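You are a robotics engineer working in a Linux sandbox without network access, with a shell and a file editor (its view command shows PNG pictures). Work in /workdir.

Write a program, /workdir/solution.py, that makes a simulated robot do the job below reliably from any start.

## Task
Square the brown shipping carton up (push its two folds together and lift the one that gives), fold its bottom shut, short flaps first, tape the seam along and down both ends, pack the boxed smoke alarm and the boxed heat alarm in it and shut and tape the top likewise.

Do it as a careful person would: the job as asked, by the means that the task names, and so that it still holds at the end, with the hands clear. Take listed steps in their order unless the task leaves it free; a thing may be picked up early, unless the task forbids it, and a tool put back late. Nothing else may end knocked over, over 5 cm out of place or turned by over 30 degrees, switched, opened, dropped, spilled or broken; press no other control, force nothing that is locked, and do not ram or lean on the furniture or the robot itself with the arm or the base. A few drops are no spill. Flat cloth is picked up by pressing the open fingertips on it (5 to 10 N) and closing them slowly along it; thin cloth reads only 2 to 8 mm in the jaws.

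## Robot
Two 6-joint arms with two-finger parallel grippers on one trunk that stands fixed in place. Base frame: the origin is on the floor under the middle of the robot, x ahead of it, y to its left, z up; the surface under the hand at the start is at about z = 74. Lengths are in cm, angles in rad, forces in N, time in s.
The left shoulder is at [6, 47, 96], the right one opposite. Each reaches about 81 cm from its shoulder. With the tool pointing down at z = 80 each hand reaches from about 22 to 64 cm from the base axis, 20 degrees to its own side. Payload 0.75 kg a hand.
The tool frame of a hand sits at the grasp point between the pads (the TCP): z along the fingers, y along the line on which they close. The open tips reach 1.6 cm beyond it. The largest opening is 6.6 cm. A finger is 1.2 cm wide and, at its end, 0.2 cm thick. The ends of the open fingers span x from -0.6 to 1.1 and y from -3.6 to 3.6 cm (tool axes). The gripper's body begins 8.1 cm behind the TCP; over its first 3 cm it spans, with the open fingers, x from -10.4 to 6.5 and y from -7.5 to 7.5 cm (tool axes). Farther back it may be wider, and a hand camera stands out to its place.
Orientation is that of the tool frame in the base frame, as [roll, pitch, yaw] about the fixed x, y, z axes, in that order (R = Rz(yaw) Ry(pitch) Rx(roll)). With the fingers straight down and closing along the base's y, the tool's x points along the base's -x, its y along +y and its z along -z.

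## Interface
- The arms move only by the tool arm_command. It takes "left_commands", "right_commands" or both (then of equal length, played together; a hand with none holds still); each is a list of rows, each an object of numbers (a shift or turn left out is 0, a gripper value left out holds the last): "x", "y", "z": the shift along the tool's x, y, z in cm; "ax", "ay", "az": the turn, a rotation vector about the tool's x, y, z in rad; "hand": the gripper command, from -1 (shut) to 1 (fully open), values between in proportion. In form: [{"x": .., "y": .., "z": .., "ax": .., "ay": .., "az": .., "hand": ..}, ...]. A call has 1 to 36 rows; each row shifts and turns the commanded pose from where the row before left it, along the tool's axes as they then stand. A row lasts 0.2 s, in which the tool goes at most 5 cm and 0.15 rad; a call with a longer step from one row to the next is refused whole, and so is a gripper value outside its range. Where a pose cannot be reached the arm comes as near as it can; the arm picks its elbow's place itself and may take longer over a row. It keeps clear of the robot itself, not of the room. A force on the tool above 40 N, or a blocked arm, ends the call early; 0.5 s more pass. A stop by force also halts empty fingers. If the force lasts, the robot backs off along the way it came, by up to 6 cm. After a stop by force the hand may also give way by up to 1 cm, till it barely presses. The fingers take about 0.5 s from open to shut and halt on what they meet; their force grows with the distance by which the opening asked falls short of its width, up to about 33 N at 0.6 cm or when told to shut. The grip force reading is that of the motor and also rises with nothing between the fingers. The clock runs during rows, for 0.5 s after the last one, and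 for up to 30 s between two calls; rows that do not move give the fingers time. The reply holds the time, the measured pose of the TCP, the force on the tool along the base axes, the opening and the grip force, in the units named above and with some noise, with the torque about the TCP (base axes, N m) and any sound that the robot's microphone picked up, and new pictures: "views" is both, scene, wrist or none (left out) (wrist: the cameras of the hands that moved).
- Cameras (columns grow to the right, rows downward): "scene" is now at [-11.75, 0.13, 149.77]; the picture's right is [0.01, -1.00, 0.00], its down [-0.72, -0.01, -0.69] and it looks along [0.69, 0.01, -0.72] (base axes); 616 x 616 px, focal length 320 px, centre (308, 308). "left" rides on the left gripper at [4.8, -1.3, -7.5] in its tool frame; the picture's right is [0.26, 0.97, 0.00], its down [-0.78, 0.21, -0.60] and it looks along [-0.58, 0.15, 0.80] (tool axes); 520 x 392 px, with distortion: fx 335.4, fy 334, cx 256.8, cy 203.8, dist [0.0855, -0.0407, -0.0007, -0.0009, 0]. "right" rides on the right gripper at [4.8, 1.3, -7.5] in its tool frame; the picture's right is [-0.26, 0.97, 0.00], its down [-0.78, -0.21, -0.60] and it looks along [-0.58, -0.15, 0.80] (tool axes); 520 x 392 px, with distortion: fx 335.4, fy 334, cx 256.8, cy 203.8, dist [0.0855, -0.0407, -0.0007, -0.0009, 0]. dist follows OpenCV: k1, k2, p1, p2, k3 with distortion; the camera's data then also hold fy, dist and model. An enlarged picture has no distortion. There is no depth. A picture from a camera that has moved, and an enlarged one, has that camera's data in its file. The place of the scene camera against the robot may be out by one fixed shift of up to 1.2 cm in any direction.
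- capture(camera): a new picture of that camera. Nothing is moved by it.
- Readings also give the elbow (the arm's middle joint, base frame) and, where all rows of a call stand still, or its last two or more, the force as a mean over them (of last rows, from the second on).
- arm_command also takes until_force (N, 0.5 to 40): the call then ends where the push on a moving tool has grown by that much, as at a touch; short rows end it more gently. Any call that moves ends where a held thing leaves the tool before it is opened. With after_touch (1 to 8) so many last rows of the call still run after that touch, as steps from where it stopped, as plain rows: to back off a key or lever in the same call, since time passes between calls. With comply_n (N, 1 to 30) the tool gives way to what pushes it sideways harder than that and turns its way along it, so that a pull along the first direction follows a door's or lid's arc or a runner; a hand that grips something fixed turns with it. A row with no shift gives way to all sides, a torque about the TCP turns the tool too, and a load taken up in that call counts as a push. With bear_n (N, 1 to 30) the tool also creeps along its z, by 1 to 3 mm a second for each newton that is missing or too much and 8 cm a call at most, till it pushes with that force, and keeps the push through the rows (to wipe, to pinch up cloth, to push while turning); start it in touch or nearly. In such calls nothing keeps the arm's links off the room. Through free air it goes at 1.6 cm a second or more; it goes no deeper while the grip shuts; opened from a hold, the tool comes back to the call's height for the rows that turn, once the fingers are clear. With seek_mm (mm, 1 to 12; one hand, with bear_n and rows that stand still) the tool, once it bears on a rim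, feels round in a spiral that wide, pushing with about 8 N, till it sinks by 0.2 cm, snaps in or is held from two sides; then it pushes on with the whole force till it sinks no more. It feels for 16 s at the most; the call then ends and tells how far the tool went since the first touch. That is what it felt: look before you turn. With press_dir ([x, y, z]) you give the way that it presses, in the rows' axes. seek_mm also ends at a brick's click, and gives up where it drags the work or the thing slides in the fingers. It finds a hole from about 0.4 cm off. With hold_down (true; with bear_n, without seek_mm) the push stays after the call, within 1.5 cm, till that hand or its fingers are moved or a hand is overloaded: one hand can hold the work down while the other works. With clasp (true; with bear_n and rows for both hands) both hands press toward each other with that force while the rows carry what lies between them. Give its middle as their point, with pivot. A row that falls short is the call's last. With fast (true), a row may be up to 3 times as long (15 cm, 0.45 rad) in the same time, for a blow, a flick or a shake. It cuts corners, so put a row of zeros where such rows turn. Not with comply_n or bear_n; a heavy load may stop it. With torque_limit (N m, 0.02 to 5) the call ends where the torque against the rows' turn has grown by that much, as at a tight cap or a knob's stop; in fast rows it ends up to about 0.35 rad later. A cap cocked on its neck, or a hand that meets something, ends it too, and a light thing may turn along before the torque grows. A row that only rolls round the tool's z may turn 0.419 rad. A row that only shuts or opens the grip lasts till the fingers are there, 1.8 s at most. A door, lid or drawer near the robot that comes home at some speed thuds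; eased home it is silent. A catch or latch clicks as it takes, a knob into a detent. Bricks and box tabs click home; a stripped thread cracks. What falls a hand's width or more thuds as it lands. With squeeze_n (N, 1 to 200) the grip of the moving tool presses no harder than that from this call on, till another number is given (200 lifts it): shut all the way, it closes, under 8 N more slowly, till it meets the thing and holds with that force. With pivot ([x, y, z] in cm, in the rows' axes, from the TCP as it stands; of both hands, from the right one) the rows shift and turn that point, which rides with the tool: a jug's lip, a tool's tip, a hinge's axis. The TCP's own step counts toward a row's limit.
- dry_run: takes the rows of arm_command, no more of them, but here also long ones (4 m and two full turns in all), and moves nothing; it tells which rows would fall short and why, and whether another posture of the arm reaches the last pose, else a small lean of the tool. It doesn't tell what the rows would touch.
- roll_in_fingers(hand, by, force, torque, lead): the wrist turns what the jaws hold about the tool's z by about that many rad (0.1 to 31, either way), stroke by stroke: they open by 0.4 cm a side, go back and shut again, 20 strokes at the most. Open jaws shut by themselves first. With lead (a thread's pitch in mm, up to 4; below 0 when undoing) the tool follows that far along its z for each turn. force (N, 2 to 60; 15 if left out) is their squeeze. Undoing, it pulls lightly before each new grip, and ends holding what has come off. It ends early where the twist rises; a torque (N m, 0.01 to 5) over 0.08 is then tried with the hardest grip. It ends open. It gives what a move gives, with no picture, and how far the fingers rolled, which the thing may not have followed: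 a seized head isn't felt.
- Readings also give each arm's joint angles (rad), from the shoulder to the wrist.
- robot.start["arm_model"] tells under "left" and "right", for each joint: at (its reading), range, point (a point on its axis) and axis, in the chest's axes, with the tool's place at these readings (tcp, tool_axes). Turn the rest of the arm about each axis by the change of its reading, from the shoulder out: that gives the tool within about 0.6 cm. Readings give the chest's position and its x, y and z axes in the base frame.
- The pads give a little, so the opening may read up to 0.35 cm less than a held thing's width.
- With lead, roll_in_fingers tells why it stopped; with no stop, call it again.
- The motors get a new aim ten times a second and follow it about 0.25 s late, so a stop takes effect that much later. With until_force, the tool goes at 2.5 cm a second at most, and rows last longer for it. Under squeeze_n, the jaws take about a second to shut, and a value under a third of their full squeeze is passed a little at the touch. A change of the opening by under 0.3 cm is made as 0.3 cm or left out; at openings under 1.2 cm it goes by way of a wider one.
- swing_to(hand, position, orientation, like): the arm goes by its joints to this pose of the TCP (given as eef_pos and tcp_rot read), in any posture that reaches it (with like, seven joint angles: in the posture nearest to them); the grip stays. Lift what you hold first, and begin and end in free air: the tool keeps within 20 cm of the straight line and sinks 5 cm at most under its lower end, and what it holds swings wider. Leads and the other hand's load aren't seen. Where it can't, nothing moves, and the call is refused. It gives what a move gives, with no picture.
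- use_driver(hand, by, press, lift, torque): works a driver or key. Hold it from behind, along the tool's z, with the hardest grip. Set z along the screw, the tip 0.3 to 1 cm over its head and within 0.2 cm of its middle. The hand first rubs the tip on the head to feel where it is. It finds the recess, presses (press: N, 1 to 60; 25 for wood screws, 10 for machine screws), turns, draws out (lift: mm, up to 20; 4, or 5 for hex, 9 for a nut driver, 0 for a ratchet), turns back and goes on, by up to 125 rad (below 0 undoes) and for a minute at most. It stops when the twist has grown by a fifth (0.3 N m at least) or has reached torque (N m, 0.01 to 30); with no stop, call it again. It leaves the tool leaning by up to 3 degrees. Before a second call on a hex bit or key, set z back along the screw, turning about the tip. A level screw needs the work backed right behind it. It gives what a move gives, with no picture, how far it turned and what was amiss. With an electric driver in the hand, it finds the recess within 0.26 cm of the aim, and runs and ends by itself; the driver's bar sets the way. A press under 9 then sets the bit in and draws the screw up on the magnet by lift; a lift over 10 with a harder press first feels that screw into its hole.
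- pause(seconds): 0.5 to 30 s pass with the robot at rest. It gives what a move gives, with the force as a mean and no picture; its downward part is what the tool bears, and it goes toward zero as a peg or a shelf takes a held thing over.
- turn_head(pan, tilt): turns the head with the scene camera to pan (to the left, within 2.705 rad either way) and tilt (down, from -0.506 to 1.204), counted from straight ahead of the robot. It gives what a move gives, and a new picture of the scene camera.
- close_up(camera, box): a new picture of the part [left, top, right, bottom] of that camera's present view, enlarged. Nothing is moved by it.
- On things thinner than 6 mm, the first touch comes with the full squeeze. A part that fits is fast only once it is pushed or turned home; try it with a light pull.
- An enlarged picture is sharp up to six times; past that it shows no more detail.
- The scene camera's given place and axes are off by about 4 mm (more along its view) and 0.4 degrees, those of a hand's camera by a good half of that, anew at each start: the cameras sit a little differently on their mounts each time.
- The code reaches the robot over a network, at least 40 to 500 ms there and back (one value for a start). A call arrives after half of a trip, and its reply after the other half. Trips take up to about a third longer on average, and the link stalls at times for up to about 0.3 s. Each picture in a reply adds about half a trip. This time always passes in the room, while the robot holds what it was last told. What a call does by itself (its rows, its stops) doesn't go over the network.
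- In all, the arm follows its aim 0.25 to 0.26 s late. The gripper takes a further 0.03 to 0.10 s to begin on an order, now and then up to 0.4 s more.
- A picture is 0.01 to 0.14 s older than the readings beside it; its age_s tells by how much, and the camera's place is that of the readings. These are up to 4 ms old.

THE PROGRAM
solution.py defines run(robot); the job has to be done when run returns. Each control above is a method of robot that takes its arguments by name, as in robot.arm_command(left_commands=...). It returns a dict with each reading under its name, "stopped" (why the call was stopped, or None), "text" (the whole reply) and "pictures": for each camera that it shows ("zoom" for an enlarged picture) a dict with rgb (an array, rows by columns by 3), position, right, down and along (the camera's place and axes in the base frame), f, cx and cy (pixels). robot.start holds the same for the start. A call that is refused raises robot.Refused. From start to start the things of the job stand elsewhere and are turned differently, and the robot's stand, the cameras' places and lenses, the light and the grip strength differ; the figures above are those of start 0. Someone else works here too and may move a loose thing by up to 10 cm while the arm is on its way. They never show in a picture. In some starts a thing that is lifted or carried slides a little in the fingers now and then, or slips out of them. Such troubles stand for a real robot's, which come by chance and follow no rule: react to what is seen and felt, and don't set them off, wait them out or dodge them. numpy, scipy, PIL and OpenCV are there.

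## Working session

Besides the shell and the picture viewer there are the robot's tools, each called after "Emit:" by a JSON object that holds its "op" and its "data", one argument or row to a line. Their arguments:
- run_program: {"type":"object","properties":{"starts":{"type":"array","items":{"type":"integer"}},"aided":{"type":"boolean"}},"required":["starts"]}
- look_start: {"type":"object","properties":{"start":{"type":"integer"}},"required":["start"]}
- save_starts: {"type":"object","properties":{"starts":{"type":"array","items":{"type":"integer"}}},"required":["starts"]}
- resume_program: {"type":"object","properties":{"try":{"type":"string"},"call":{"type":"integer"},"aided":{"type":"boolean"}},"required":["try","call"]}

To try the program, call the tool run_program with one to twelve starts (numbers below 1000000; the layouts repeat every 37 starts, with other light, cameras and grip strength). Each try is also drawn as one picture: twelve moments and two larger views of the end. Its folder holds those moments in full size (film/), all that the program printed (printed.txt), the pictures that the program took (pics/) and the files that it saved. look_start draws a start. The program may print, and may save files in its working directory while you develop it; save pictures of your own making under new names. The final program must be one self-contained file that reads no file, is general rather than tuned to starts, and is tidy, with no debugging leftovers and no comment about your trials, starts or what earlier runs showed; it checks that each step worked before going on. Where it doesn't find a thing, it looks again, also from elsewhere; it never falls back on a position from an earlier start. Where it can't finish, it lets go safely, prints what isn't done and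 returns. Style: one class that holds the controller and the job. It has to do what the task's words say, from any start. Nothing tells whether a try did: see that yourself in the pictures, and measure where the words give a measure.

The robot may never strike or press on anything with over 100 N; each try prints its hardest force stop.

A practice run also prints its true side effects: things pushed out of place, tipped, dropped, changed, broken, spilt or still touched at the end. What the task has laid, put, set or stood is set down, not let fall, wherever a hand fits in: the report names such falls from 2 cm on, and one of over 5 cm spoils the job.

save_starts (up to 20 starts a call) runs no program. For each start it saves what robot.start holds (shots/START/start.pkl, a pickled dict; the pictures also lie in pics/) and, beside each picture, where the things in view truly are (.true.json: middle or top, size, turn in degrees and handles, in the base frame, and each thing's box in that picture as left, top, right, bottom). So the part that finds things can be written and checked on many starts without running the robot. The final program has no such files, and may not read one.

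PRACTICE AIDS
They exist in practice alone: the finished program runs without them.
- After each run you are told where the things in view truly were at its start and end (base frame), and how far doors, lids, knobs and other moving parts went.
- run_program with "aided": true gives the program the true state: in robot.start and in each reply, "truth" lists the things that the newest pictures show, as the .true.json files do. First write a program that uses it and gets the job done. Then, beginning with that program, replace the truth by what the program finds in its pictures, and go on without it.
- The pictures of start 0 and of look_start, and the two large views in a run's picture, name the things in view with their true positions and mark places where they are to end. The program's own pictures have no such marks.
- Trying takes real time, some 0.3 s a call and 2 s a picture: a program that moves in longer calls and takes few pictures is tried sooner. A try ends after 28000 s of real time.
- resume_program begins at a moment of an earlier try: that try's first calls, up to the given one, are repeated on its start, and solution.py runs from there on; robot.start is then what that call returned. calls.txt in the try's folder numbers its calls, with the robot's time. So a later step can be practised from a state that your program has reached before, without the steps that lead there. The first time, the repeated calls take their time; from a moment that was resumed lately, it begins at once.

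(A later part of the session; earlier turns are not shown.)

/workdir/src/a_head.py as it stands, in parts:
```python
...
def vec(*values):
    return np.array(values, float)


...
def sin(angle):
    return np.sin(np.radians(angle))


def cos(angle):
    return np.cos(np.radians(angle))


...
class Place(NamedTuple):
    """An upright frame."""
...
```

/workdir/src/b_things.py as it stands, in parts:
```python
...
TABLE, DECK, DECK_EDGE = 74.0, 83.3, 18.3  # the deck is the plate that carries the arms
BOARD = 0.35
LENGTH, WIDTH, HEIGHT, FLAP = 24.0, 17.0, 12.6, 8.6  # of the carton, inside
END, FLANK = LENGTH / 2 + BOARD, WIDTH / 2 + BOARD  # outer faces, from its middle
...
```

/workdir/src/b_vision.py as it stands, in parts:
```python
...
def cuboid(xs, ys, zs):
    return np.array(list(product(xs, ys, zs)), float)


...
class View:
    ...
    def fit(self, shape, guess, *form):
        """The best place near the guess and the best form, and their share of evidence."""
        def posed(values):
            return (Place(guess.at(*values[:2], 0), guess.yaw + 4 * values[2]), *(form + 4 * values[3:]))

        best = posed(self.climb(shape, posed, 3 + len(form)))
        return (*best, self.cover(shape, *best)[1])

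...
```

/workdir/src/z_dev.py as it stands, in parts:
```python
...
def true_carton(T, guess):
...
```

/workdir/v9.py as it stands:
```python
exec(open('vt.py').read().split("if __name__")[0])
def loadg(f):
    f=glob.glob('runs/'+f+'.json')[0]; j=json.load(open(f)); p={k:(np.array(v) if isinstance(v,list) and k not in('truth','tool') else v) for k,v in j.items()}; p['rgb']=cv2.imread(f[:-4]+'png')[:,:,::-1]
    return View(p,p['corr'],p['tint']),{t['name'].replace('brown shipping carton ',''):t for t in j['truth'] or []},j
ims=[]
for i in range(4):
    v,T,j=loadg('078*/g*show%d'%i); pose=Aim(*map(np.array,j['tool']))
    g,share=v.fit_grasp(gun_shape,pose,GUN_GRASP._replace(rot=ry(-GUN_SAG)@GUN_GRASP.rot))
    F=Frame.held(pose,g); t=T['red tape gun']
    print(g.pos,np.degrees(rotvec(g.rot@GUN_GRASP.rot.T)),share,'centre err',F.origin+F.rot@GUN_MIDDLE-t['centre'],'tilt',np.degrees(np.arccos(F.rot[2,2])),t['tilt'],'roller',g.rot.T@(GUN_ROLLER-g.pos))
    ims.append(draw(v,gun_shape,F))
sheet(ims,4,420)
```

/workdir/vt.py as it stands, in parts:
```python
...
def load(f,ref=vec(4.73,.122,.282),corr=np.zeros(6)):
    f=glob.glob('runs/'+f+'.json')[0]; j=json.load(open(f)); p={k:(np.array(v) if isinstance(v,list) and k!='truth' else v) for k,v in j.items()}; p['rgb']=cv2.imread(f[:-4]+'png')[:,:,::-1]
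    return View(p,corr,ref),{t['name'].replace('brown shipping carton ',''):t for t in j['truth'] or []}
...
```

View /workdir/m.png

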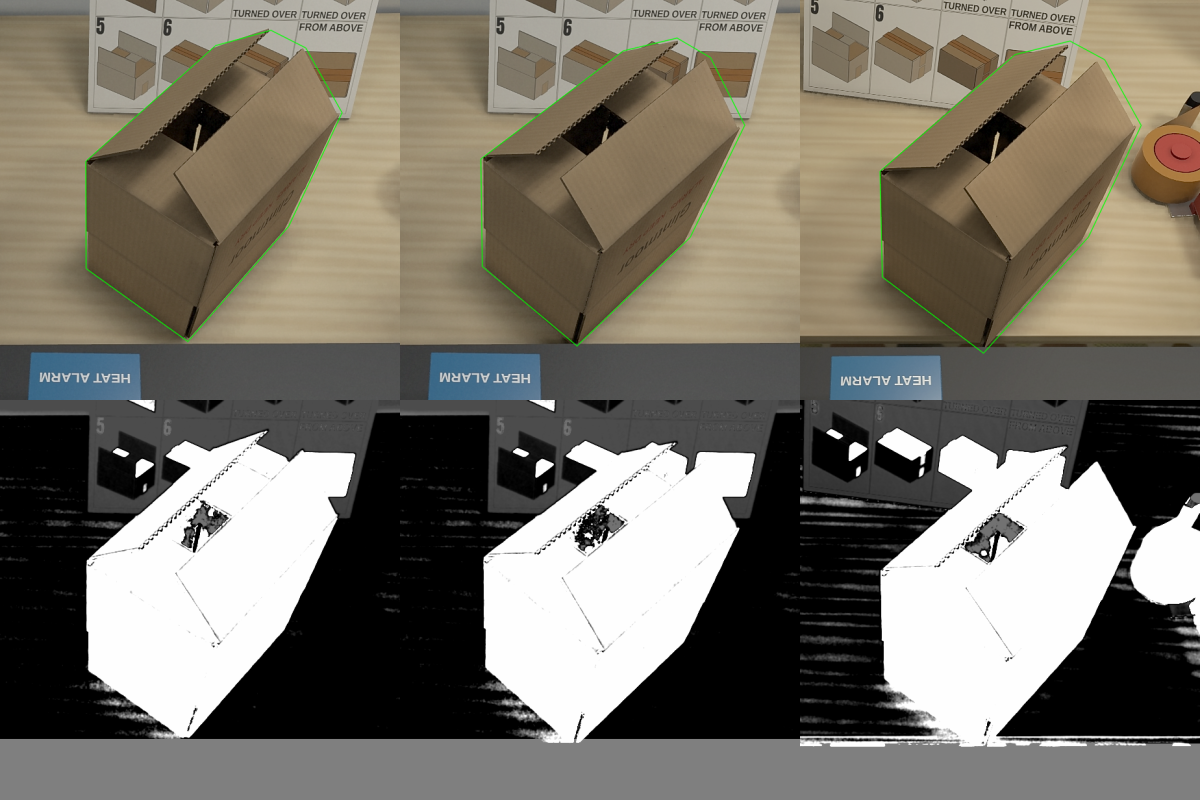

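```bash
cd /workdir && cat > v14.py <<'E'
exec(open('v9.py').read().split('ims=[]')[0])
from multiprocessing import Pool
import re,collections
def shp(hinges,mode):
    def shape(eye,*f):
        shear,bend=mode(*f)
        points = cuboid((-FLANK, FLANK), (-END, END), (TABLE - hinges, 1.2 * BOARD))
        rim = FLANK - FLAP * sin(bend - 4)
        sol=[points]
        if bend<90: sol = [np.vstack([points, cuboid((-rim, rim), (BOARD - END, END - BOARD), [BOARD + FLAP * cos(bend - 4)])])]
        return {"card": [p @ np.array([[1, sin(shear), 0], [0, 1, 0], [0, 0, 1]]) for p in sol]}
    return shape
def one(f):
    v,T,j=loadg(f[5:-5]); p=Place(vec(*j['place'][:3]),j['place'][3])
    try: t=true_carton(T,p)
    except Exception: return
    t=Place(np.r_[t.origin[:2],p.origin[2]],t.yaw); H=p.origin[2]; e='bottom' if H>90 else 'top'
    b=[T[k]['now'] for k in ('front %s flap'%e,'back %s flap'%e) if k in T]
    if not b: return
    b=np.mean(b); st='open' if b<25 else 'ajar' if b<70 else 'shut'; b0={'open':4,'ajar':55,'shut':94}[st]
    g=Place(t.origin+vec(.7,-.7,0),t.yaw+2); out={}
    for name,mode,f0 in (('cur',(lambda s,b=94:(s,b)),(0,0) if st=='open' else (0,)),('rigid',lambda:(0,b0),()),('bend',lambda b:(0,b),(b0,)),('shear',lambda s:(s,b0),(0,)),('clip',lambda s,b:(np.clip(s,-4,4),b),(0,b0))):
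        r=v.fit(shp(H,mode),g,*f0)[0]; out[name]=np.r_[(r.origin-t.origin)[:2],r.yaw-t.yaw]
    return f.split('/')[1],e+' '+st+(' 49' if t.yaw>25 else ' 0'),out
if __name__=='__main__':
    fs=[f for f in sorted(glob.glob('runs/*/g*_carton.json')) if 'lying' not in f and int(f[5:8])>=88]
    R=[r for r in Pool(8).map(one,fs) if r]; print(len(R))
    base={}
    for s in {r[0].split('_')[1] for r in R}: base[s]=np.r_[np.median([r[2]['rigid'][:2] for r in R if r[0].split('_')[1]==s],axis=0),0]
    print(base)
    for k in sorted({r[1] for r in R}):
        print(k,sum(r[1]==k for r in R))
        for n in R[0][2]:
            E=np.array([r[2][n]-base[r[0].split('_')[1]] for r in R if r[1]==k]); print('   %6s'%n,E.mean(0),E.std(0),np.abs(E).max(0))
E
nproc; time python3 v14.py
```

```text
2
246
{'start15': array([ 0.33, -0.02,  0.  ]), 'start12': array([ 2.68, -0.01,  0.  ]), 'start0': array([-0.03,  0.26,  0.  ]), 'start3': array([0.61, 0.3 , 0.  ]), 'start5': array([0.05, 0.36, 0.  ]), 'start8': array([0.03, 0.21, 0.  ]), 'start20': array([ 0.81, -0.4 ,  0.  ])}
bottom ajar 0 67
      cur [ 1.7  -0.63  0.98] [1.32 0.61 4.13] [ 4.09  1.99 11.58]
    rigid [ 1.63 -0.25 -1.5 ] [1.8  0.48 2.77] [5.1  1.47 8.32]
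     bend [-0.17  0.02 -1.01] [2.03 0.24 1.96] [5.03 0.75 8.35]
    shear [ 1.55 -0.74  1.66] [1.4  0.64 7.06] [ 5.03  1.86 15.68]
     clip [ 0.49 -0.25 -1.17] [1.76 0.42 3.39] [ 4.44  1.   10.36]
bottom ajar 49 53
      cur [ 0.54 -0.58  1.91] [1.59 0.73 1.81] [3.72 2.41 6.92]
    rigid [-0.42  0.04  0.91] [1.09 0.24 0.99] [2.95 0.6  3.77]
     bend [-0.27 -0.09  1.1 ] [0.96 0.17 0.98] [2.51 0.43 3.34]
    shear [-0.58  0.15  0.39] [1.02 0.2  0.71] [2.85 0.6  1.65]
     clip [-0.44  0.04  0.59] [1.01 0.22 0.75] [2.69 0.69 2.58]
bottom open 0 19
      cur [ 0.44 -0.43  7.61] [ 2.59  0.71 14.09] [10.82  3.19 35.19]
    rigid [-0.67  0.8   4.02] [2.35 1.87 7.3 ] [ 7.08  4.13 18.18]
     bend [-0.02  0.14  4.15] [2.54 1.27 9.64] [ 9.64  4.36 23.85]
    shear [-0.28  0.35  6.06] [2.77 1.42 9.81] [10.44  3.62 27.27]
     clip [ 0.17 -0.22  5.82] [ 2.31  1.05 10.25] [ 9.23  4.35 25.89]
bottom open 49 1
      cur [24.58  0.28 -6.23] [0. 0. 0.] [24.58  0.28  6.23]
    rigid [16.49  0.59 -9.95] [0. 0. 0.] [16.49  0.59  9.95]
     bend [ 16.6    0.59 -10.21] [0. 0. 0.] [16.6   0.59 10.21]
    shear [24.85  0.26 -6.79] [0. 0. 0.] [24.85  0.26  6.79]
     clip [17.11  0.53 -9.9 ] [0. 0. 0.] [17.11  0.53  9.9 ]
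bottom shut 0 14
      cur [-0.06 -0.01  0.89] [0.18 0.12 1.03] [0.44 0.22 2.87]
    rigid [-0.05  0.09  0.26] [0.21 0.18 0.48] [0.46 0.42 0.68]
     bend [-0.05  0.09  0.3 ] [0.21 0.18 0.55] [0.46 0.41 1.04]
    shear [-0.06 -0.01  0.89] [0.18 0.12 1.03] [0.44 0.22 2.87]
     clip [-0.05 -0.01  0.82] [0.18 0.12 1.03] [0.43 0.22 3.02]
bottom shut 49 25
      cur [-0.26  0.03  0.42] [1.06 0.32 0.65] [2.61 0.83 2.19]
    rigid [-0.14 -0.08  1.02] [1.04 0.23 0.55] [2.54 0.51 2.01]
     bend [-0.14 -0.09  1.06] [1.04 0.23 0.54] [2.55 0.47 1.98]
    shear [-0.26  0.03  0.42] [1.06 0.32 0.65] [2.61 0.83 2.19]
     clip [-0.21  0.    0.5 ] [1.08 0.33 0.72] [2.61 0.82 2.15]
top ajar 0 6
      cur [-0.12 -0.1   0.32] [0.14 0.09 0.43] [0.39 0.26 0.8 ]
    rigid [-0.12  0.05  0.32] [0.14 0.12 0.44] [0.4  0.22 0.87]
     bend [-0.12 -0.1   0.33] [0.14 0.09 0.58] [0.41 0.24 1.19]
    shear [-0.12  0.21  0.31] [0.13 0.09 0.48] [0.38 0.37 0.93]
     clip [-0.12 -0.09  0.35] [0.13 0.08 0.4 ] [0.4  0.23 0.81]
top ajar 49 9
      cur [-0.02 -0.06  0.96] [0.1  0.11 0.39] [0.2  0.29 1.56]
    rigid [-0.27  0.14  0.71] [0.15 0.14 0.34] [0.45 0.28 1.27]
     bend [-0.13  0.03  0.82] [0.14 0.13 0.34] [0.38 0.22 1.41]
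    shear [-0.33  0.18  0.36] [0.13 0.12 0.49] [0.54 0.36 0.93]
     clip [-0.21  0.09  0.59] [0.11 0.1  0.47] [0.35 0.2  1.27]
top open 0 39
      cur [-1.46  0.37  5.14] [ 2.13  0.88 17.19] [ 5.34  2.53 78.7 ]
    rigid [-1.16 -0.45  2.12] [1.62 1.64 2.82] [4.59 3.32 7.96]
     bend [-1.75 -1.06  0.6 ] [2.49 1.99 0.82] [6.24 4.5  2.87]
    shear [-1.23  0.41 -0.13] [1.7  0.8  3.44] [ 4.21  2.21 11.81]
     clip [-1.49 -0.61  5.48] [ 2.23  1.62 19.58] [ 5.82  5.05 91.76]
top open 49 1
      cur [-0.03  0.23  0.75] [0. 0. 0.] [0.03 0.23 0.75]
    rigid [-0.08  0.28  0.86] [0. 0. 0.] [0.08 0.28 0.86]
     bend [-0.    0.23  0.77] [0. 0. 0.] [0.   0.23 0.77]
    shear [-0.16  0.22  0.93] [0. 0. 0.] [0.16 0.22 0.93]
     clip [-0.03  0.23  0.77] [0. 0. 0.] [0.03 0.23 0.77]
top shut 49 12
      cur [-0.22  0.14  0.38] [0.1  0.11 0.55] [0.46 0.28 1.19]
    rigid [-0.2   0.14  0.57] [0.14 0.17 0.47] [0.44 0.41 1.37]
     bend [-0.21  0.14  0.54] [0.15 0.18 0.56] [0.46 0.45 1.57]
    shear [-0.22  0.14  0.38] [0.1  0.11 0.55] [0.46 0.28 1.19]
     clip [-0.22  0.13  0.48] [0.11 0.11 0.53] [0.4  0.33 1.27]
numpy/_core/fromnumeric.py:3860: RuntimeWarning: Mean of empty slice.
  return _methods._mean(a, axis=axis, dtype=dtype,
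numpy/_core/_methods.py:144: RuntimeWarning: invalid value encountered in scalar divide
  ret = ret.dtype.type(ret / rcount)

real	0m48.279s
user	1m30.282s
sys	0m4.222s
```

```bash
cd /workdir && ls -d runs/09* runs/1* | tr '\n' ' '; sed -i 's/int(f\[5:8\])>=88/int(f[5:8]) in (91,98,99,100)/' v14.py && python3 v14.py 2>&1 | cut -c1-150
```

```text
runs/090_start5 runs/091_start5 runs/092_start0 runs/092_start12 runs/092_start15 runs/092_start20 runs/092_start3 runs/092_start8 runs/093_start0 runs/094_start0 runs/095_start0 runs/096_start8 runs/097_start8 runs/098_start0 runs/098_start12 runs/098_start15 runs/098_start20 runs/098_start3 runs/098_start8 runs/099_start3 runs/100_start12 runs/100_start15 runs/100_start20 runs/100_start3 
numpy/_core/fromnumeric.py:3860: RuntimeWarning: Mean o
  return _methods._mean(a, axis=axis, dtype=dtype,
numpy/_core/_methods.py:144: RuntimeWarning: invalid va
  ret = ret.dtype.type(ret / rcount)
214
{'start20': array([ 0.83, -0.4 ,  0.  ]), 'start0': array([0.03, 0.33, 0.  ]), 'start15': array([ 0.35, -0.02,  0.  ]), 'start3': array([0.61, 0.3 , 0
bottom ajar 0 64
      cur [ 1.77 -0.65  0.98] [1.3  0.62 4.23] [ 4.09  1.99 11.58]
    rigid [ 1.69 -0.28 -1.6 ] [1.81 0.48 2.8 ] [5.1  1.47 8.32]
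     bend [-0.19  0.02 -1.05] [2.07 0.24 1.99] [5.03 0.75 8.35]
    shear [ 1.61 -0.79  1.64] [1.39 0.61 7.22] [ 5.03  1.86 15.68]
     clip [ 0.5  -0.26 -1.32] [1.8  0.43 3.4 ] [ 4.44  1.   10.36]
bottom ajar 49 50
      cur [ 0.52 -0.6   1.92] [1.63 0.75 1.86] [3.7  2.41 6.92]
    rigid [-0.48  0.06  0.85] [1.1  0.24 0.99] [2.95 0.6  3.77]
     bend [-0.33 -0.09  1.06] [0.97 0.17 0.99] [2.51 0.43 3.34]
    shear [-0.64  0.16  0.33] [1.03 0.2  0.69] [2.85 0.6  1.65]
     clip [-0.51  0.06  0.52] [1.01 0.21 0.69] [2.69 0.69 2.33]
bottom open 0 11
      cur [-0.42 -0.19  0.45] [0.95 0.18 0.57] [2.45 0.45 1.06]
    rigid [-0.53  0.23 -0.21] [0.94 0.16 0.97] [2.54 0.52 2.82]
     bend [-0.29  0.17 -0.61] [1.   0.16 0.81] [2.5  0.47 2.09]
    shear [-0.55  0.03  0.74] [0.92 0.25 0.6 ] [2.5  0.47 1.73]
     clip [-0.28 -0.09  0.35] [0.98 0.22 0.58] [2.37 0.46 1.15]
bottom shut 0 12
      cur [-0.07 -0.01  0.93] [0.2  0.12 1.11] [0.46 0.19 2.87]
    rigid [-0.07  0.07  0.2 ] [0.24 0.18 0.5 ] [0.48 0.42 0.68]
     bend [-0.06  0.08  0.26] [0.23 0.17 0.59] [0.48 0.41 1.04]
    shear [-0.07 -0.01  0.93] [0.2  0.12 1.11] [0.46 0.19 2.87]
     clip [-0.07 -0.01  0.84] [0.2  0.11 1.11] [0.45 0.19 3.02]
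bottom shut 49 21
      cur [-0.35  0.02  0.4 ] [1.14 0.31 0.7 ] [2.61 0.69 2.19]
    rigid [-0.26 -0.07  0.95] [1.1  0.23 0.57] [2.54 0.44 2.01]
     bend [-0.26 -0.08  1.01] [1.1  0.23 0.57] [2.55 0.4  1.98]
    shear [-0.35  0.02  0.4 ] [1.14 0.31 0.7 ] [2.61 0.69 2.19]
     clip [-0.3  -0.01  0.51] [1.15 0.32 0.78] [2.61 0.69 2.15]
top ajar 0 6
      cur [-0.13 -0.08  0.32] [0.13 0.05 0.43] [0.41 0.14 0.8 ]
    rigid [-0.13  0.07  0.32] [0.14 0.11 0.44] [0.42 0.18 0.87]
     bend [-0.13 -0.08  0.33] [0.14 0.06 0.58] [0.43 0.14 1.19]
    shear [-0.13  0.24  0.31] [0.13 0.09 0.48] [0.4  0.35 0.93]
     clip [-0.13 -0.07  0.35] [0.13 0.06 0.4 ] [0.42 0.14 0.81]
top ajar 49 9
      cur [-0.03 -0.04  0.96] [0.11 0.09 0.39] [0.22 0.16 1.56]
    rigid [-0.28  0.16  0.71] [0.16 0.11 0.34] [0.47 0.28 1.27]
     bend [-0.14  0.04  0.82] [0.15 0.12 0.34] [0.4  0.22 1.41]
    shear [-0.33  0.19  0.36] [0.13 0.11 0.49] [0.56 0.36 0.93]
     clip [-0.22  0.1   0.59] [0.13 0.08 0.47] [0.37 0.2  1.27]
top open 0 29
      cur [-0.76  0.1   3.6 ] [ 1.72  0.69 14.26] [ 5.36  2.45 78.7 ]
    rigid [-0.64 -0.14  1.14] [1.32 1.23 1.96] [4.61 3.32 7.47]
     bend [-0.98 -0.53  0.37] [2.1  1.43 0.69] [6.26 4.5  2.87]
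    shear [-0.7   0.16  0.1 ] [1.44 0.62 1.99] [4.22 1.97 6.13]
     clip [-0.8  -0.37  3.84] [ 1.83  1.05 16.63] [ 5.84  3.34 91.76]
top shut 49 12
      cur [-0.23  0.17  0.38] [0.11 0.1  0.55] [0.48 0.35 1.19]
    rigid [-0.21  0.16  0.57] [0.15 0.16 0.47] [0.46 0.41 1.37]
     bend [-0.22  0.16  0.54] [0.16 0.17 0.56] [0.48 0.45 1.57]
    shear [-0.23  0.17  0.38] [0.11 0.1  0.55] [0.48 0.35 1.19]
     clip [-0.23  0.15  0.48] [0.12 0.1  0.53] [0.42 0.33 1.27]
```

```bash
cd /workdir && for r in 098_start12 098_start15 098_start20 098_start3 098_start0 098_start8; do echo $r; grep -c "seen carton" runs/$r/log.txt; grep "seen carton" runs/$r/log.txt | awk '{for(i=1;i<=NF;i++) if($i=="ERR" && ($(i+1)>1.5||$(i+1)<-1.5)) print}' | head -5| cut -c1-170; done
```

```text
098_start12
36
165 seen carton (41.5 -5.4 94.8|-6) 0.99  ERR 4.49 -0.32 0.0 | (37.0 -5.1 88.9|-6) wall 89 B 88 87 50 29 T - -0 - -
171 seen carton (42.1 -4.8 94.8|-6) 0.99  ERR 4.50 -0.36 0.7 | (37.5 -4.4 88.9|-6) wall 89 B 88 87 50 29 T - -0 - -
177 seen carton (42.2 -4.1 94.8|-5) 0.99  ERR 4.39 -0.34 1.5 | (37.9 -3.8 88.9|-6) wall 89 B 88 87 50 29 T - -0 - -
183 seen carton (42.2 -3.5 94.8|-1) 0.99  ERR 4.13 -0.30 5.6 | (38.1 -3.2 88.9|-6) wall 89 B 88 87 50 29 T - -0 - -
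189 seen carton (42.3 -3.3 94.8|-2) 0.99  ERR 4.15 -0.31 5.3 | (38.2 -3.0 88.9|-7) wall 89 B 88 86 50 29 T - -0 - -
098_start15
26
165 seen carton (41.0 -5.7 94.8|-3) 0.99  ERR 3.45 -0.13 -0.3 | (37.5 -5.6 88.9|-2) wall 89 B 88 87 51 34 T - 0 - -
171 seen carton (41.7 -5.1 94.8|-3) 0.99  ERR 3.64 -0.12 -0.2 | (38.1 -5.0 88.9|-3) wall 89 B 88 87 50 33 T - 0 - -
177 seen carton (42.3 -4.5 94.8|-3) 0.99  ERR 3.88 -0.14 0.1 | (38.5 -4.3 88.9|-3) wall 89 B 88 87 50 32 T - 0 - -
183 seen carton (42.7 -3.9 94.8|-3) 0.99  ERR 3.99 -0.15 0.6 | (38.7 -3.8 88.9|-3) wall 89 B 88 87 50 32 T - 0 - -
189 seen carton (43.0 -3.2 94.8|-3) 0.99  ERR 4.07 -0.16 0.7 | (39.0 -3.0 88.9|-3) wall 89 B 88 87 50 32 T - 0 - -
098_start20
17
167 seen carton (40.5 -5.6 94.8|-2) 0.97  ERR 3.53 -0.52 -2.0 | (37.0 -5.1 88.9|-0) wall 91 B 87 88 52 34 T - -0 - -
173 seen carton (41.1 -5.1 94.8|-2) 0.97  ERR 3.67 -0.62 -1.2 | (37.5 -4.5 88.9|-1) wall 90 B 87 88 50 34 T - -0 - -
179 seen carton (41.6 -4.3 94.8|-2) 0.97  ERR 3.81 -0.58 -0.9 | (37.8 -3.7 88.9|-1) wall 90 B 87 88 50 34 T - -0 - -
185 seen carton (41.9 -3.6 94.8|-3) 0.97  ERR 3.79 -0.62 -1.0 | (38.1 -3.0 88.9|-2) wall 90 B 87 88 50 34 T - -0 - -
191 seen carton (42.1 -2.9 94.8|-1) 0.97  ERR 3.66 -0.66 1.7 | (38.5 -2.2 88.9|-2) wall 90 B 87 87 49 34 T - -0 - -
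098_start3
6
167 seen carton (39.4 -12.3 94.8|-11) 0.96  ERR 4.95 -0.23 -7.5 | (34.5 -12.1 88.9|-3) wall - B 87 88 50 25 T - 0 1 -
169 seen carton (39.4 -12.3 94.8|-10) 0.96  ERR 4.88 -0.22 -7.0 | (34.5 -12.1 88.9|-3) wall - B 87 88 50 25 T - 0 1 -
181 seen carton (39.3 -12.2 94.8|-11) 0.96  ERR 4.80 -0.12 -7.4 | (34.5 -12.1 88.9|-3) wall - B 87 88 50 25 T - 0 1 -
193 seen carton (39.3 -12.2 94.8|-11) 0.96  ERR 4.84 -0.13 -7.6 | (34.5 -12.1 88.9|-3) wall - B 87 88 50 25 T - 0 1 -
205 seen carton (39.4 -12.3 94.8|-11) 0.96  ERR 4.90 -0.18 -7.1 | (34.5 -12.1 88.9|-3) wall - B 87 88 50 25 T - 0 1 -
098_start0
19
098_start8
16
```

```bash
cd /workdir && python3 - <<'E'
s=open('v14.py').read()
s=s.replace("r[2]['rigid'][:2] for r in R","r[2]['bend'][:2] for r in R")
s=s.replace("def one(f):","""def shp2(hinges,is_open):
    def shape(eye,near,far):
        sol=[cuboid((-FLANK, FLANK), (-END, END), (TABLE - hinges, 1.2 * BOARD))]
        for side,b in ((-1,near),(1,far)):
            b=np.clip(b,-25,90)
            sol.append(np.array([(side*(FLANK-r*sin(b)),y,BOARD+r*cos(b)) for r in (0,FLAP) for y in (BOARD-END,END-BOARD)]))
        if is_open: sol+=[cuboid((BOARD-FLANK,FLANK-BOARD),[y],(0,FLAP)) for y in (-END,END)]
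        return {'card':sol}
    return shape
def one(f):""")
s=s.replace("    return f.split('/')[1],","""    r=v.fit(shp2(H,st=='open'),g,b0-4,b0-4); out['two']=np.r_[(r[0].origin-t.origin)[:2],r[0].yaw-t.yaw]
    if min(b for b in [T[k]['now'] for k in ('front %s flap'%e,'back %s flap'%e) if k in T])<40 and st=='ajar': st='jam'
    return f.split('/')[1],""")
s=s.replace("in (91,98,99,100)","in (91,98,100)").replace("print(base)","")
s=s.replace("if not b: return","if not b or (H<90 and t.origin[2]>85 and 0): return")
s=s.replace("    for k in sorted","    import pickle; pickle.dump((R,base),open('/tmp/R.pkl','wb'))\n    for k in sorted")
open('v14.py','w').write(s)
E
python3 v14.py 2>/dev/null | cut -c1-150
```

```text
213
bottom ajar 0 7
      cur [ 0.41 -0.08  2.48] [0.92 0.12 2.95] [2.6  0.2  8.99]
    rigid [0.61 0.2  1.06] [1.28 0.13 1.19] [3.69 0.45 3.16]
     bend [0.02 0.08 0.08] [0.27 0.16 1.27] [0.52 0.37 2.39]
    shear [ 0.69 -0.35  4.18] [0.94 0.45 4.15] [ 2.7   1.07 10.89]
     clip [ 0.6  -0.17  1.72] [1.31 0.15 1.37] [3.75 0.39 3.83]
      two [ 0.01  0.1  -0.08] [0.26 0.16 0.89] [0.51 0.34 1.8 ]
bottom ajar 49 27
      cur [ 0.62 -0.46  2.03] [1.1  0.66 1.6 ] [3.72 2.4  6.92]
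    rigid [-0.24  0.08  1.37] [0.41 0.24 0.51] [0.95 0.5  2.55]
     bend [-0.03 -0.11  1.58] [0.24 0.14 0.7 ] [0.51 0.43 3.34]
    shear [-0.43  0.21  0.61] [0.31 0.15 0.48] [0.85 0.42 1.26]
     clip [-0.29  0.11  0.75] [0.29 0.15 0.54] [0.71 0.51 2.33]
      two [-0.05 -0.08  1.25] [0.31 0.15 0.39] [0.57 0.3  1.86]
bottom jam 0 57
      cur [ 3.15 -0.77  0.79] [0.58 0.66 4.32] [ 4.41  2.09 11.58]
    rigid [ 3.03 -0.38 -1.93] [1.05 0.49 2.76] [4.99 1.57 8.32]
     bend [ 0.99 -0.03 -1.19] [1.45 0.23 2.02] [4.91 0.71 8.35]
    shear [ 2.93 -0.89  1.33] [0.73 0.64 7.45] [ 4.92  1.96 15.68]
     clip [ 1.7  -0.31 -1.69] [1.37 0.46 3.38] [ 4.33  1.09 10.36]
      two [ 1.57 -0.22 -0.44] [1.52 0.44 1.2 ] [3.97 1.38 4.85]
bottom jam 49 23
      cur [ 1.23 -0.74  1.79] [1.26 0.81 2.13] [3.67 2.4  6.16]
    rigid [0.06 0.04 0.25] [0.28 0.14 1.08] [1.02 0.36 3.77]
     bend [ 0.15 -0.05  0.45] [0.28 0.12 0.94] [1.05 0.31 3.23]
    shear [-0.06  0.11  0.  ] [0.42 0.2  0.75] [1.67 0.69 1.65]
     clip [0.07 0.01 0.26] [0.43 0.21 0.76] [1.78 0.78 1.73]
      two [ 0.18 -0.04  0.39] [0.3  0.14 0.68] [1.33 0.3  1.5 ]
bottom open 0 10
      cur [-0.09 -0.16  0.39] [0.21 0.16 0.57] [0.45 0.42 1.06]
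    rigid [-0.2   0.26 -0.29] [0.24 0.11 0.98] [0.54 0.44 2.82]
     bend [ 0.05  0.2  -0.73] [0.28 0.11 0.75] [0.5  0.4  2.09]
    shear [-0.23  0.08  0.67] [0.2  0.2  0.59] [0.5  0.38 1.73]
     clip [ 0.05 -0.05  0.32] [0.27 0.18 0.6 ] [0.51 0.36 1.15]
      two [ 0.25  0.15 -0.91] [0.2  0.08 1.09] [0.58 0.27 3.58]
bottom shut 0 12
      cur [-0.11  0.04  0.93] [0.16 0.1  1.11] [0.44 0.22 2.87]
    rigid [-0.1   0.13  0.2 ] [0.2  0.16 0.5 ] [0.46 0.42 0.68]
     bend [-0.1   0.13  0.26] [0.19 0.15 0.59] [0.46 0.41 1.04]
    shear [-0.11  0.04  0.93] [0.16 0.1  1.11] [0.44 0.22 2.87]
     clip [-0.1   0.04  0.84] [0.17 0.09 1.11] [0.43 0.19 3.02]
      two [-0.1   0.13  0.22] [0.19 0.15 0.52] [0.46 0.39 0.84]
bottom shut 49 21
      cur [0.   0.05 0.4 ] [0.46 0.27 0.7 ] [0.97 0.64 2.19]
    rigid [ 0.09 -0.05  0.95] [0.37 0.18 0.57] [0.61 0.34 2.01]
     bend [ 0.09 -0.06  1.01] [0.37 0.18 0.57] [0.64 0.31 1.98]
    shear [0.   0.05 0.4 ] [0.46 0.27 0.7 ] [0.97 0.64 2.19]
     clip [0.05 0.02 0.51] [0.48 0.28 0.78] [0.99 0.63 2.15]
      two [ 0.07 -0.05  0.98] [0.33 0.17 0.54] [0.54 0.3  1.89]
top ajar 0 6
      cur [-0.16 -0.03  0.32] [0.12 0.04 0.43] [0.4  0.07 0.8 ]
    rigid [-0.17  0.12  0.32] [0.13 0.13 0.44] [0.4  0.24 0.87]
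     bend [-0.16 -0.03  0.33] [0.13 0.07 0.58] [0.41 0.14 1.19]
    shear [-0.17  0.29  0.31] [0.12 0.1  0.48] [0.38 0.41 0.93]
     clip [-0.17 -0.02  0.35] [0.12 0.04 0.4 ] [0.4  0.06 0.81]
      two [-0.16  0.07  0.42] [0.13 0.08 0.6 ] [0.42 0.15 1.19]
top ajar 49 9
      cur [-0.08  0.    0.96] [0.12 0.08 0.39] [0.2  0.11 1.56]
    rigid [-0.33  0.2   0.71] [0.17 0.11 0.34] [0.5  0.32 1.27]
     bend [-0.18  0.09  0.82] [0.14 0.11 0.34] [0.38 0.22 1.41]
    shear [-0.38  0.24  0.36] [0.13 0.1  0.49] [0.54 0.36 0.93]
     clip [-0.26  0.15  0.59] [0.13 0.08 0.47] [0.42 0.24 1.27]
      two [-0.23  0.12  0.68] [0.14 0.09 0.4 ] [0.38 0.22 1.18]
top open 0 29
      cur [-0.8   0.15  3.6 ] [ 1.72  0.69 14.26] [ 5.34  2.53 78.7 ]
    rigid [-0.67 -0.09  1.14] [1.31 1.23 1.96] [4.6  3.4  7.47]
     bend [-1.02 -0.48  0.37] [2.09 1.44 0.69] [6.24 4.5  2.87]
    shear [-0.74  0.21  0.1 ] [1.43 0.62 1.99] [4.31 1.97 6.13]
     clip [-0.84 -0.32  3.84] [ 1.83  1.06 16.63] [ 5.92  3.27 91.76]
      two [-0.87 -0.17  0.85] [2.01 1.02 0.86] [5.96 3.39 2.16]
top shut 49 12
      cur [-0.27  0.22  0.38] [0.11 0.1  0.55] [0.46 0.4  1.19]
    rigid [-0.24  0.21  0.57] [0.15 0.16 0.47] [0.49 0.48 1.37]
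     bend [-0.26  0.21  0.54] [0.16 0.17 0.56] [0.51 0.52 1.57]
    shear [-0.27  0.22  0.38] [0.11 0.1  0.55] [0.46 0.4  1.19]
     clip [-0.27  0.2   0.48] [0.13 0.1  0.53] [0.42 0.41 1.27]
      two [-0.26  0.22  0.5 ] [0.15 0.14 0.53] [0.5  0.5  1.22]
```

```bash
cd /workdir && python3 - <<'E'
import pickle,numpy as np
np.set_printoptions(precision=1,suppress=True,linewidth=170)
R,base=pickle.load(open('/tmp/R.pkl','rb'))
for r in R:
    if r[1]=='top open 0': print(r[0],*[r[2][n]-base[r[0].split('_')[1]] for n in ('cur','bend','clip','two')])
E
grep "seen carton" runs/091_start5/log.txt | tail -9 | cut -c1-150
```

```text
091_start5 [ 0.  -0.   0.7] [ 0.  -0.1  0.8] [ 0.  -0.1  0.7] [0.1 0.1 1.6]
091_start5 [0.1 0.  0.7] [0.1 0.  0.8] [0.1 0.1 0.7] [0.2 0.1 1.8]
091_start5 [ 0.  -0.1  0.8] [ 0.1 -0.1  0.7] [ 0.  -0.1  0.8] [0.2 0.1 1.9]
091_start5 [ 0.1 -0.1  0.8] [ 0.1 -0.   0.7] [0.3 0.2 0.7] [0.2 0.1 1.8]
098_start0 [-4.8  1.4  3.5] [-4.6 -4.4  1.1] [-4.7 -3.3  2.5] [-4.8 -3.4  1.1]
098_start0 [-0.  -0.   1.1] [-0.   0.1  1.1] [-0.   0.1  1.1] [0.1 0.2 1.2]
098_start0 [-0.   0.1  0.5] [-0.   0.1  0.5] [0.  0.1 0.4] [0.1 0.1 1. ]
098_start0 [ 0.  -0.2  0.8] [0.  0.1 0.8] [ 0.  -0.1  0.8] [0.1 0.1 1.3]
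098_start0 [ 0.  -0.   0.8] [0.  0.1 0.8] [0.2 0.1 2.2] [0.1 0.1 1.5]
098_start15 [-5.3  2.   1.9] [-5.9 -3.9  1.2] [-5.7 -2.9  1.6] [-5.7 -3.1  1.5]
098_start15 [-2.2  0.4 78.7] [-6.2 -4.5  2.9] [-2.4 -1.9 91.8] [-5.   1.2  1.3]
098_start20 [-5.1  2.5  0.9] [-6.  -3.1  0.1] [-5.9 -2.2  0.6] [-6.  -2.5  0.1]
098_start20 [-4.5  1.1  5.4] [-4.9  1.3  0.7] [-4.6  2.7  1.6] [-4.7  1.5  0.9]
098_start8 [ 0.   0.2 -0.1] [ 0.   0.2 -0. ] [ 0.  -0.2 -0.1] [ 0.4  0.  -0.5]
098_start8 [ 0.  -0.2  0. ] [-0.   0.2 -0.2] [ 0.1 -0.3  0.6] [ 0.2 -0.1 -0.6]
098_start8 [ 0.  -0.3 -0.2] [-0.   0.2 -0.3] [ 0.  -0.4  0. ] [ 0.3 -0.  -0.8]
098_start8 [ 0.1 -0.5  0.7] [ 0.   0.2 -0.2] [ 0.  -0.3 -0.1] [ 0.1 -0.  -0.5]
100_start15 [-0.3 -0.1  0.1] [-0.3 -0.1  0.3] [-0.3 -0.1  0.2] [-0.2 -0.   1.7]
100_start15 [-0.3 -0.1  0.2] [-0.3 -0.1  0.3] [-0.3  0.2  0.1] [-0.2 -0.   1.8]
100_start15 [-0.3 -0.2  0.7] [-0.3 -0.2  0.3] [-0.3 -0.3  0.4] [-0.2 -0.   2.2]
100_start15 [-0.2 -0.2  1.5] [-0.3 -0.2  0.2] [-0.3 -0.3  0.8] [-0.2 -0.   2. ]
100_start20 [-0.  -0.  -0.4] [-0.   0.  -0.2] [-0.   0.  -0.3] [0.1 0.1 0.4]
100_start20 [-0.  -0.1 -0.3] [-0.   0.  -0.4] [-0.  -0.  -0.3] [0.1 0.1 0.5]
100_start20 [-0.   0.1 -0.3] [-0.   0.1 -0.2] [0.  0.  0.2] [-0.   0.1  0.2]
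100_start20 [-0.  -0.1 -0.1] [-0.   0.  -0.4] [0.  0.1 0.1] [0.  0.2 0.3]
100_start3 [ 0.4 -0.5  4.6] [-0.   0.2  0.7] [ 0.1 -0.3  2.4] [-0.   0.1 -0.1]
100_start3 [-0.2 -0.1  0.5] [-0.  -0.  -0.6] [-0.2 -0.1  0.5] [-0.2  0.1  0.1]
100_start3 [-0.2 -0.2  0.4] [-0.2  0.  -0.1] [-0.2 -0.2  0.7] [-0.2  0.1  0.2]
100_start3 [-0.2 -0.2  0.4] [-0.2  0.  -0.3] [-0.2 -0.2  0.7] [-0.2  0.2  0.8]
273 seen carton (37.6 -5.3 94.8|2) 0.96  ERR -0.02 0.45 0.6 | (37.6 -5.7 88.9|2) wall 88 B 90 90 90 90 T - -0 - -
289 seen carton (38.2 -5.2 86.4|0) 0.92  ERR 0.03 0.17 0.7 | (38.2 -5.4 80.5|-1) wall - B - - - - T 0 -0 0 1
303 seen carton (38.2 -5.0 86.4|0) 0.89  ERR 0.08 0.27 0.7 | (38.1 -5.2 80.5|-1) wall - B - - - - T 0 -0 -5 -2
325 seen carton (38.2 -5.0 86.4|0) 0.79  ERR 0.07 0.09 0.8 | (38.1 -5.1 80.5|-1) wall - B - - - - T 0 -0 -5 -2
345 seen carton (38.3 -4.7 86.4|0) 0.82  ERR 0.18 0.39 0.7 | (38.1 -5.1 80.5|-1) wall - B - - - - T 0 -0 -5 -2
392 seen carton (38.1 -5.2 86.4|-1) 0.92  ERR -0.11 0.22 0.9 | (38.2 -5.4 80.5|-2) wall - B - - - - T - 89 47 53
401 seen carton (37.8 -14.5 86.4|48) 0.90  ERR 0.19 0.35 1.6 | (37.6 -14.8 80.5|46) wall - B - 90 - 90 T 88 88 46 53
405 seen carton (37.5 -14.2 86.4|47) 0.63  ERR -0.07 0.63 0.6 | (37.6 -14.8 80.5|46) wall 88 B 90 90 90 90 T 90 90 90 89
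457 seen carton (37.6 -14.3 86.4|47) 0.96  ERR -0.05 0.47 1.0 | (37.6 -14.8 80.5|46) wall - B - 90 - 90 T 90 90 90 90
```

```bash
cd /workdir && for r in 098_start0 098_start15 098_start20; do grep "seen carton" runs/$r/log.txt | grep -v "94.8|" | head -3 | cut -c1-170; done; ls runs/098_start20/g*carton.json | tr '\n' ' ' | cut -c1-900
```

```text
341 seen carton (38.1 -5.1 86.4|0) 0.93  ERR 0.00 0.16 1.1 | (38.1 -5.2 80.5|-1) wall - B - - - - T 0 0 -0 1
355 seen carton (38.4 -4.8 86.4|-2) 0.90  ERR 0.02 0.34 0.6 | (38.4 -5.1 80.5|-2) wall - B - - - - T 0 0 -5 -4
378 seen carton (38.5 -4.8 86.4|-2) 0.76  ERR 0.04 0.39 0.8 | (38.4 -5.1 80.5|-2) wall - B - - - - T 0 0 -5 -4
runs/098_start20/g070_flat_carton.json runs/098_start20/g081_flat_carton.json runs/098_start20/g095_flat_carton.json runs/098_start20/g097_flat_carton.json runs/098_start20/g140_carton.json runs/098_start20/g167_carton.json runs/098_start20/g173_carton.json runs/098_start20/g179_carton.json runs/098_start20/g185_carton.json runs/098_start20/g191_carton.json runs/098_start20/g200_carton.json runs/098_start20/g220_carton.json runs/098_start20/g223_carton.json runs/098_start20/g282_carton.json runs/098_start20/g284_carton.json runs/098_start20/g297_carton.json runs/098_start20/g306_carton.json runs/098_start20/g309_carton.json runs/098_start20/g366_carton.json runs/098_start20/g368_carton.json runs/098_start20/g381_carton.json 
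```

```bash
cd /workdir && python3 - <<'E'
s=open('v14.py').read()
i=s.index("    for name,mode,f0 in"); j=s.index("    if min(b for")
s=s[:i]+"""    for name,mode,f0 in (('bend',lambda b:(0,b),(b0,)),('b70',lambda b:(0,b),(4 if st=='open' else 70,))):
        r=v.fit(shp(H,mode),g,*f0); out[name]=np.r_[(r[0].origin-t.origin)[:2],r[0].yaw-t.yaw,r[1]-b]
"""+s[j:]
s=s.replace("'lying' not in f","'lying' not in f and 'flat' not in f").replace("axis=0),0]","axis=0),0,0]")
open('v15.py','w').write(s)
E
python3 v15.py 2>/dev/null | cut -c1-150
```

```text
208
bottom ajar 0 7
     bend [ 0.01  0.07  0.08 21.3 ] [ 0.27  0.16  1.27 14.25] [ 0.52  0.37  2.39 31.71]
      b70 [-0.02  0.06 -0.14 21.96] [ 0.28  0.13  0.94 14.38] [ 0.52  0.2   1.72 31.66]
bottom ajar 49 27
     bend [-0.04 -0.12  1.58 10.65] [0.23 0.14 0.7  5.68] [ 0.51  0.43  3.34 18.57]
      b70 [ 0.02 -0.15  1.59 12.88] [0.19 0.12 0.65 7.18] [ 0.32  0.43  3.43 22.12]
bottom jam 0 57
     bend [ 0.99 -0.04 -1.19  4.25] [ 1.45  0.23  2.02 14.93] [ 4.91  0.71  8.35 40.8 ]
      b70 [ 2.23 -0.13 -0.74 15.99] [ 1.72  0.18  1.71 15.8 ] [ 4.92  0.53  8.11 42.34]
bottom jam 49 23
     bend [ 0.13 -0.05  0.45 22.76] [0.29 0.12 0.94 8.12] [ 1.05  0.31  3.23 40.18]
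      b70 [ 0.17 -0.07  0.47 27.04] [0.31 0.13 0.8  7.35] [ 1.2   0.3   2.25 39.38]
bottom open 0 10
     bend [ 0.04  0.19 -0.73  9.24] [0.28 0.11 0.75 1.36] [ 0.5   0.4   2.09 11.06]
      b70 [ 0.04  0.19 -0.73  9.24] [0.28 0.11 0.75 1.36] [ 0.5   0.4   2.09 11.06]
bottom shut 0 12
     bend [-0.11  0.13  0.26  7.22] [0.2  0.15 0.59 1.82] [0.48 0.41 1.04 9.05]
      b70 [-0.11  0.14  0.27 -4.2 ] [0.19 0.17 0.68 4.66] [ 0.48  0.44  1.25 11.74]
bottom shut 49 21
     bend [ 0.09 -0.06  1.01  7.33] [0.36 0.18 0.57 1.47] [0.64 0.31 1.98 9.41]
      b70 [  0.04  -0.06   1.1  -16.84] [ 0.31  0.16  0.61 22.5 ] [ 0.71  0.31  2.16 49.67]
top ajar 0 6
     bend [-0.17 -0.03  0.33 29.14] [0.13 0.07 0.58 4.55] [ 0.43  0.14  1.19 36.31]
      b70 [-0.17 -0.03  0.32 28.31] [0.13 0.07 0.49 4.86] [ 0.43  0.13  0.96 36.49]
top ajar 49 9
     bend [-0.19  0.09  0.82 10.46] [0.14 0.11 0.34 2.05] [ 0.4   0.22  1.41 12.91]
      b70 [-0.12  0.02  0.81 19.2 ] [0.17 0.13 0.35 7.03] [ 0.4   0.21  1.47 25.79]
top open 0 24
     bend [-0.08  0.03  0.2   7.31] [0.13 0.12 0.48 3.48] [ 0.36  0.23  1.08 11.6 ]
      b70 [-0.08  0.03  0.2   7.31] [0.13 0.12 0.48 3.48] [ 0.36  0.23  1.08 11.6 ]
top shut 49 12
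     bend [-0.27  0.21  0.54  7.2 ] [0.17 0.17 0.56 1.17] [0.52 0.52 1.57 9.89]
      b70 [-0.24  0.21  0.51  3.72] [0.17 0.16 0.5  2.62] [ 0.56  0.55  1.24 10.68]
```

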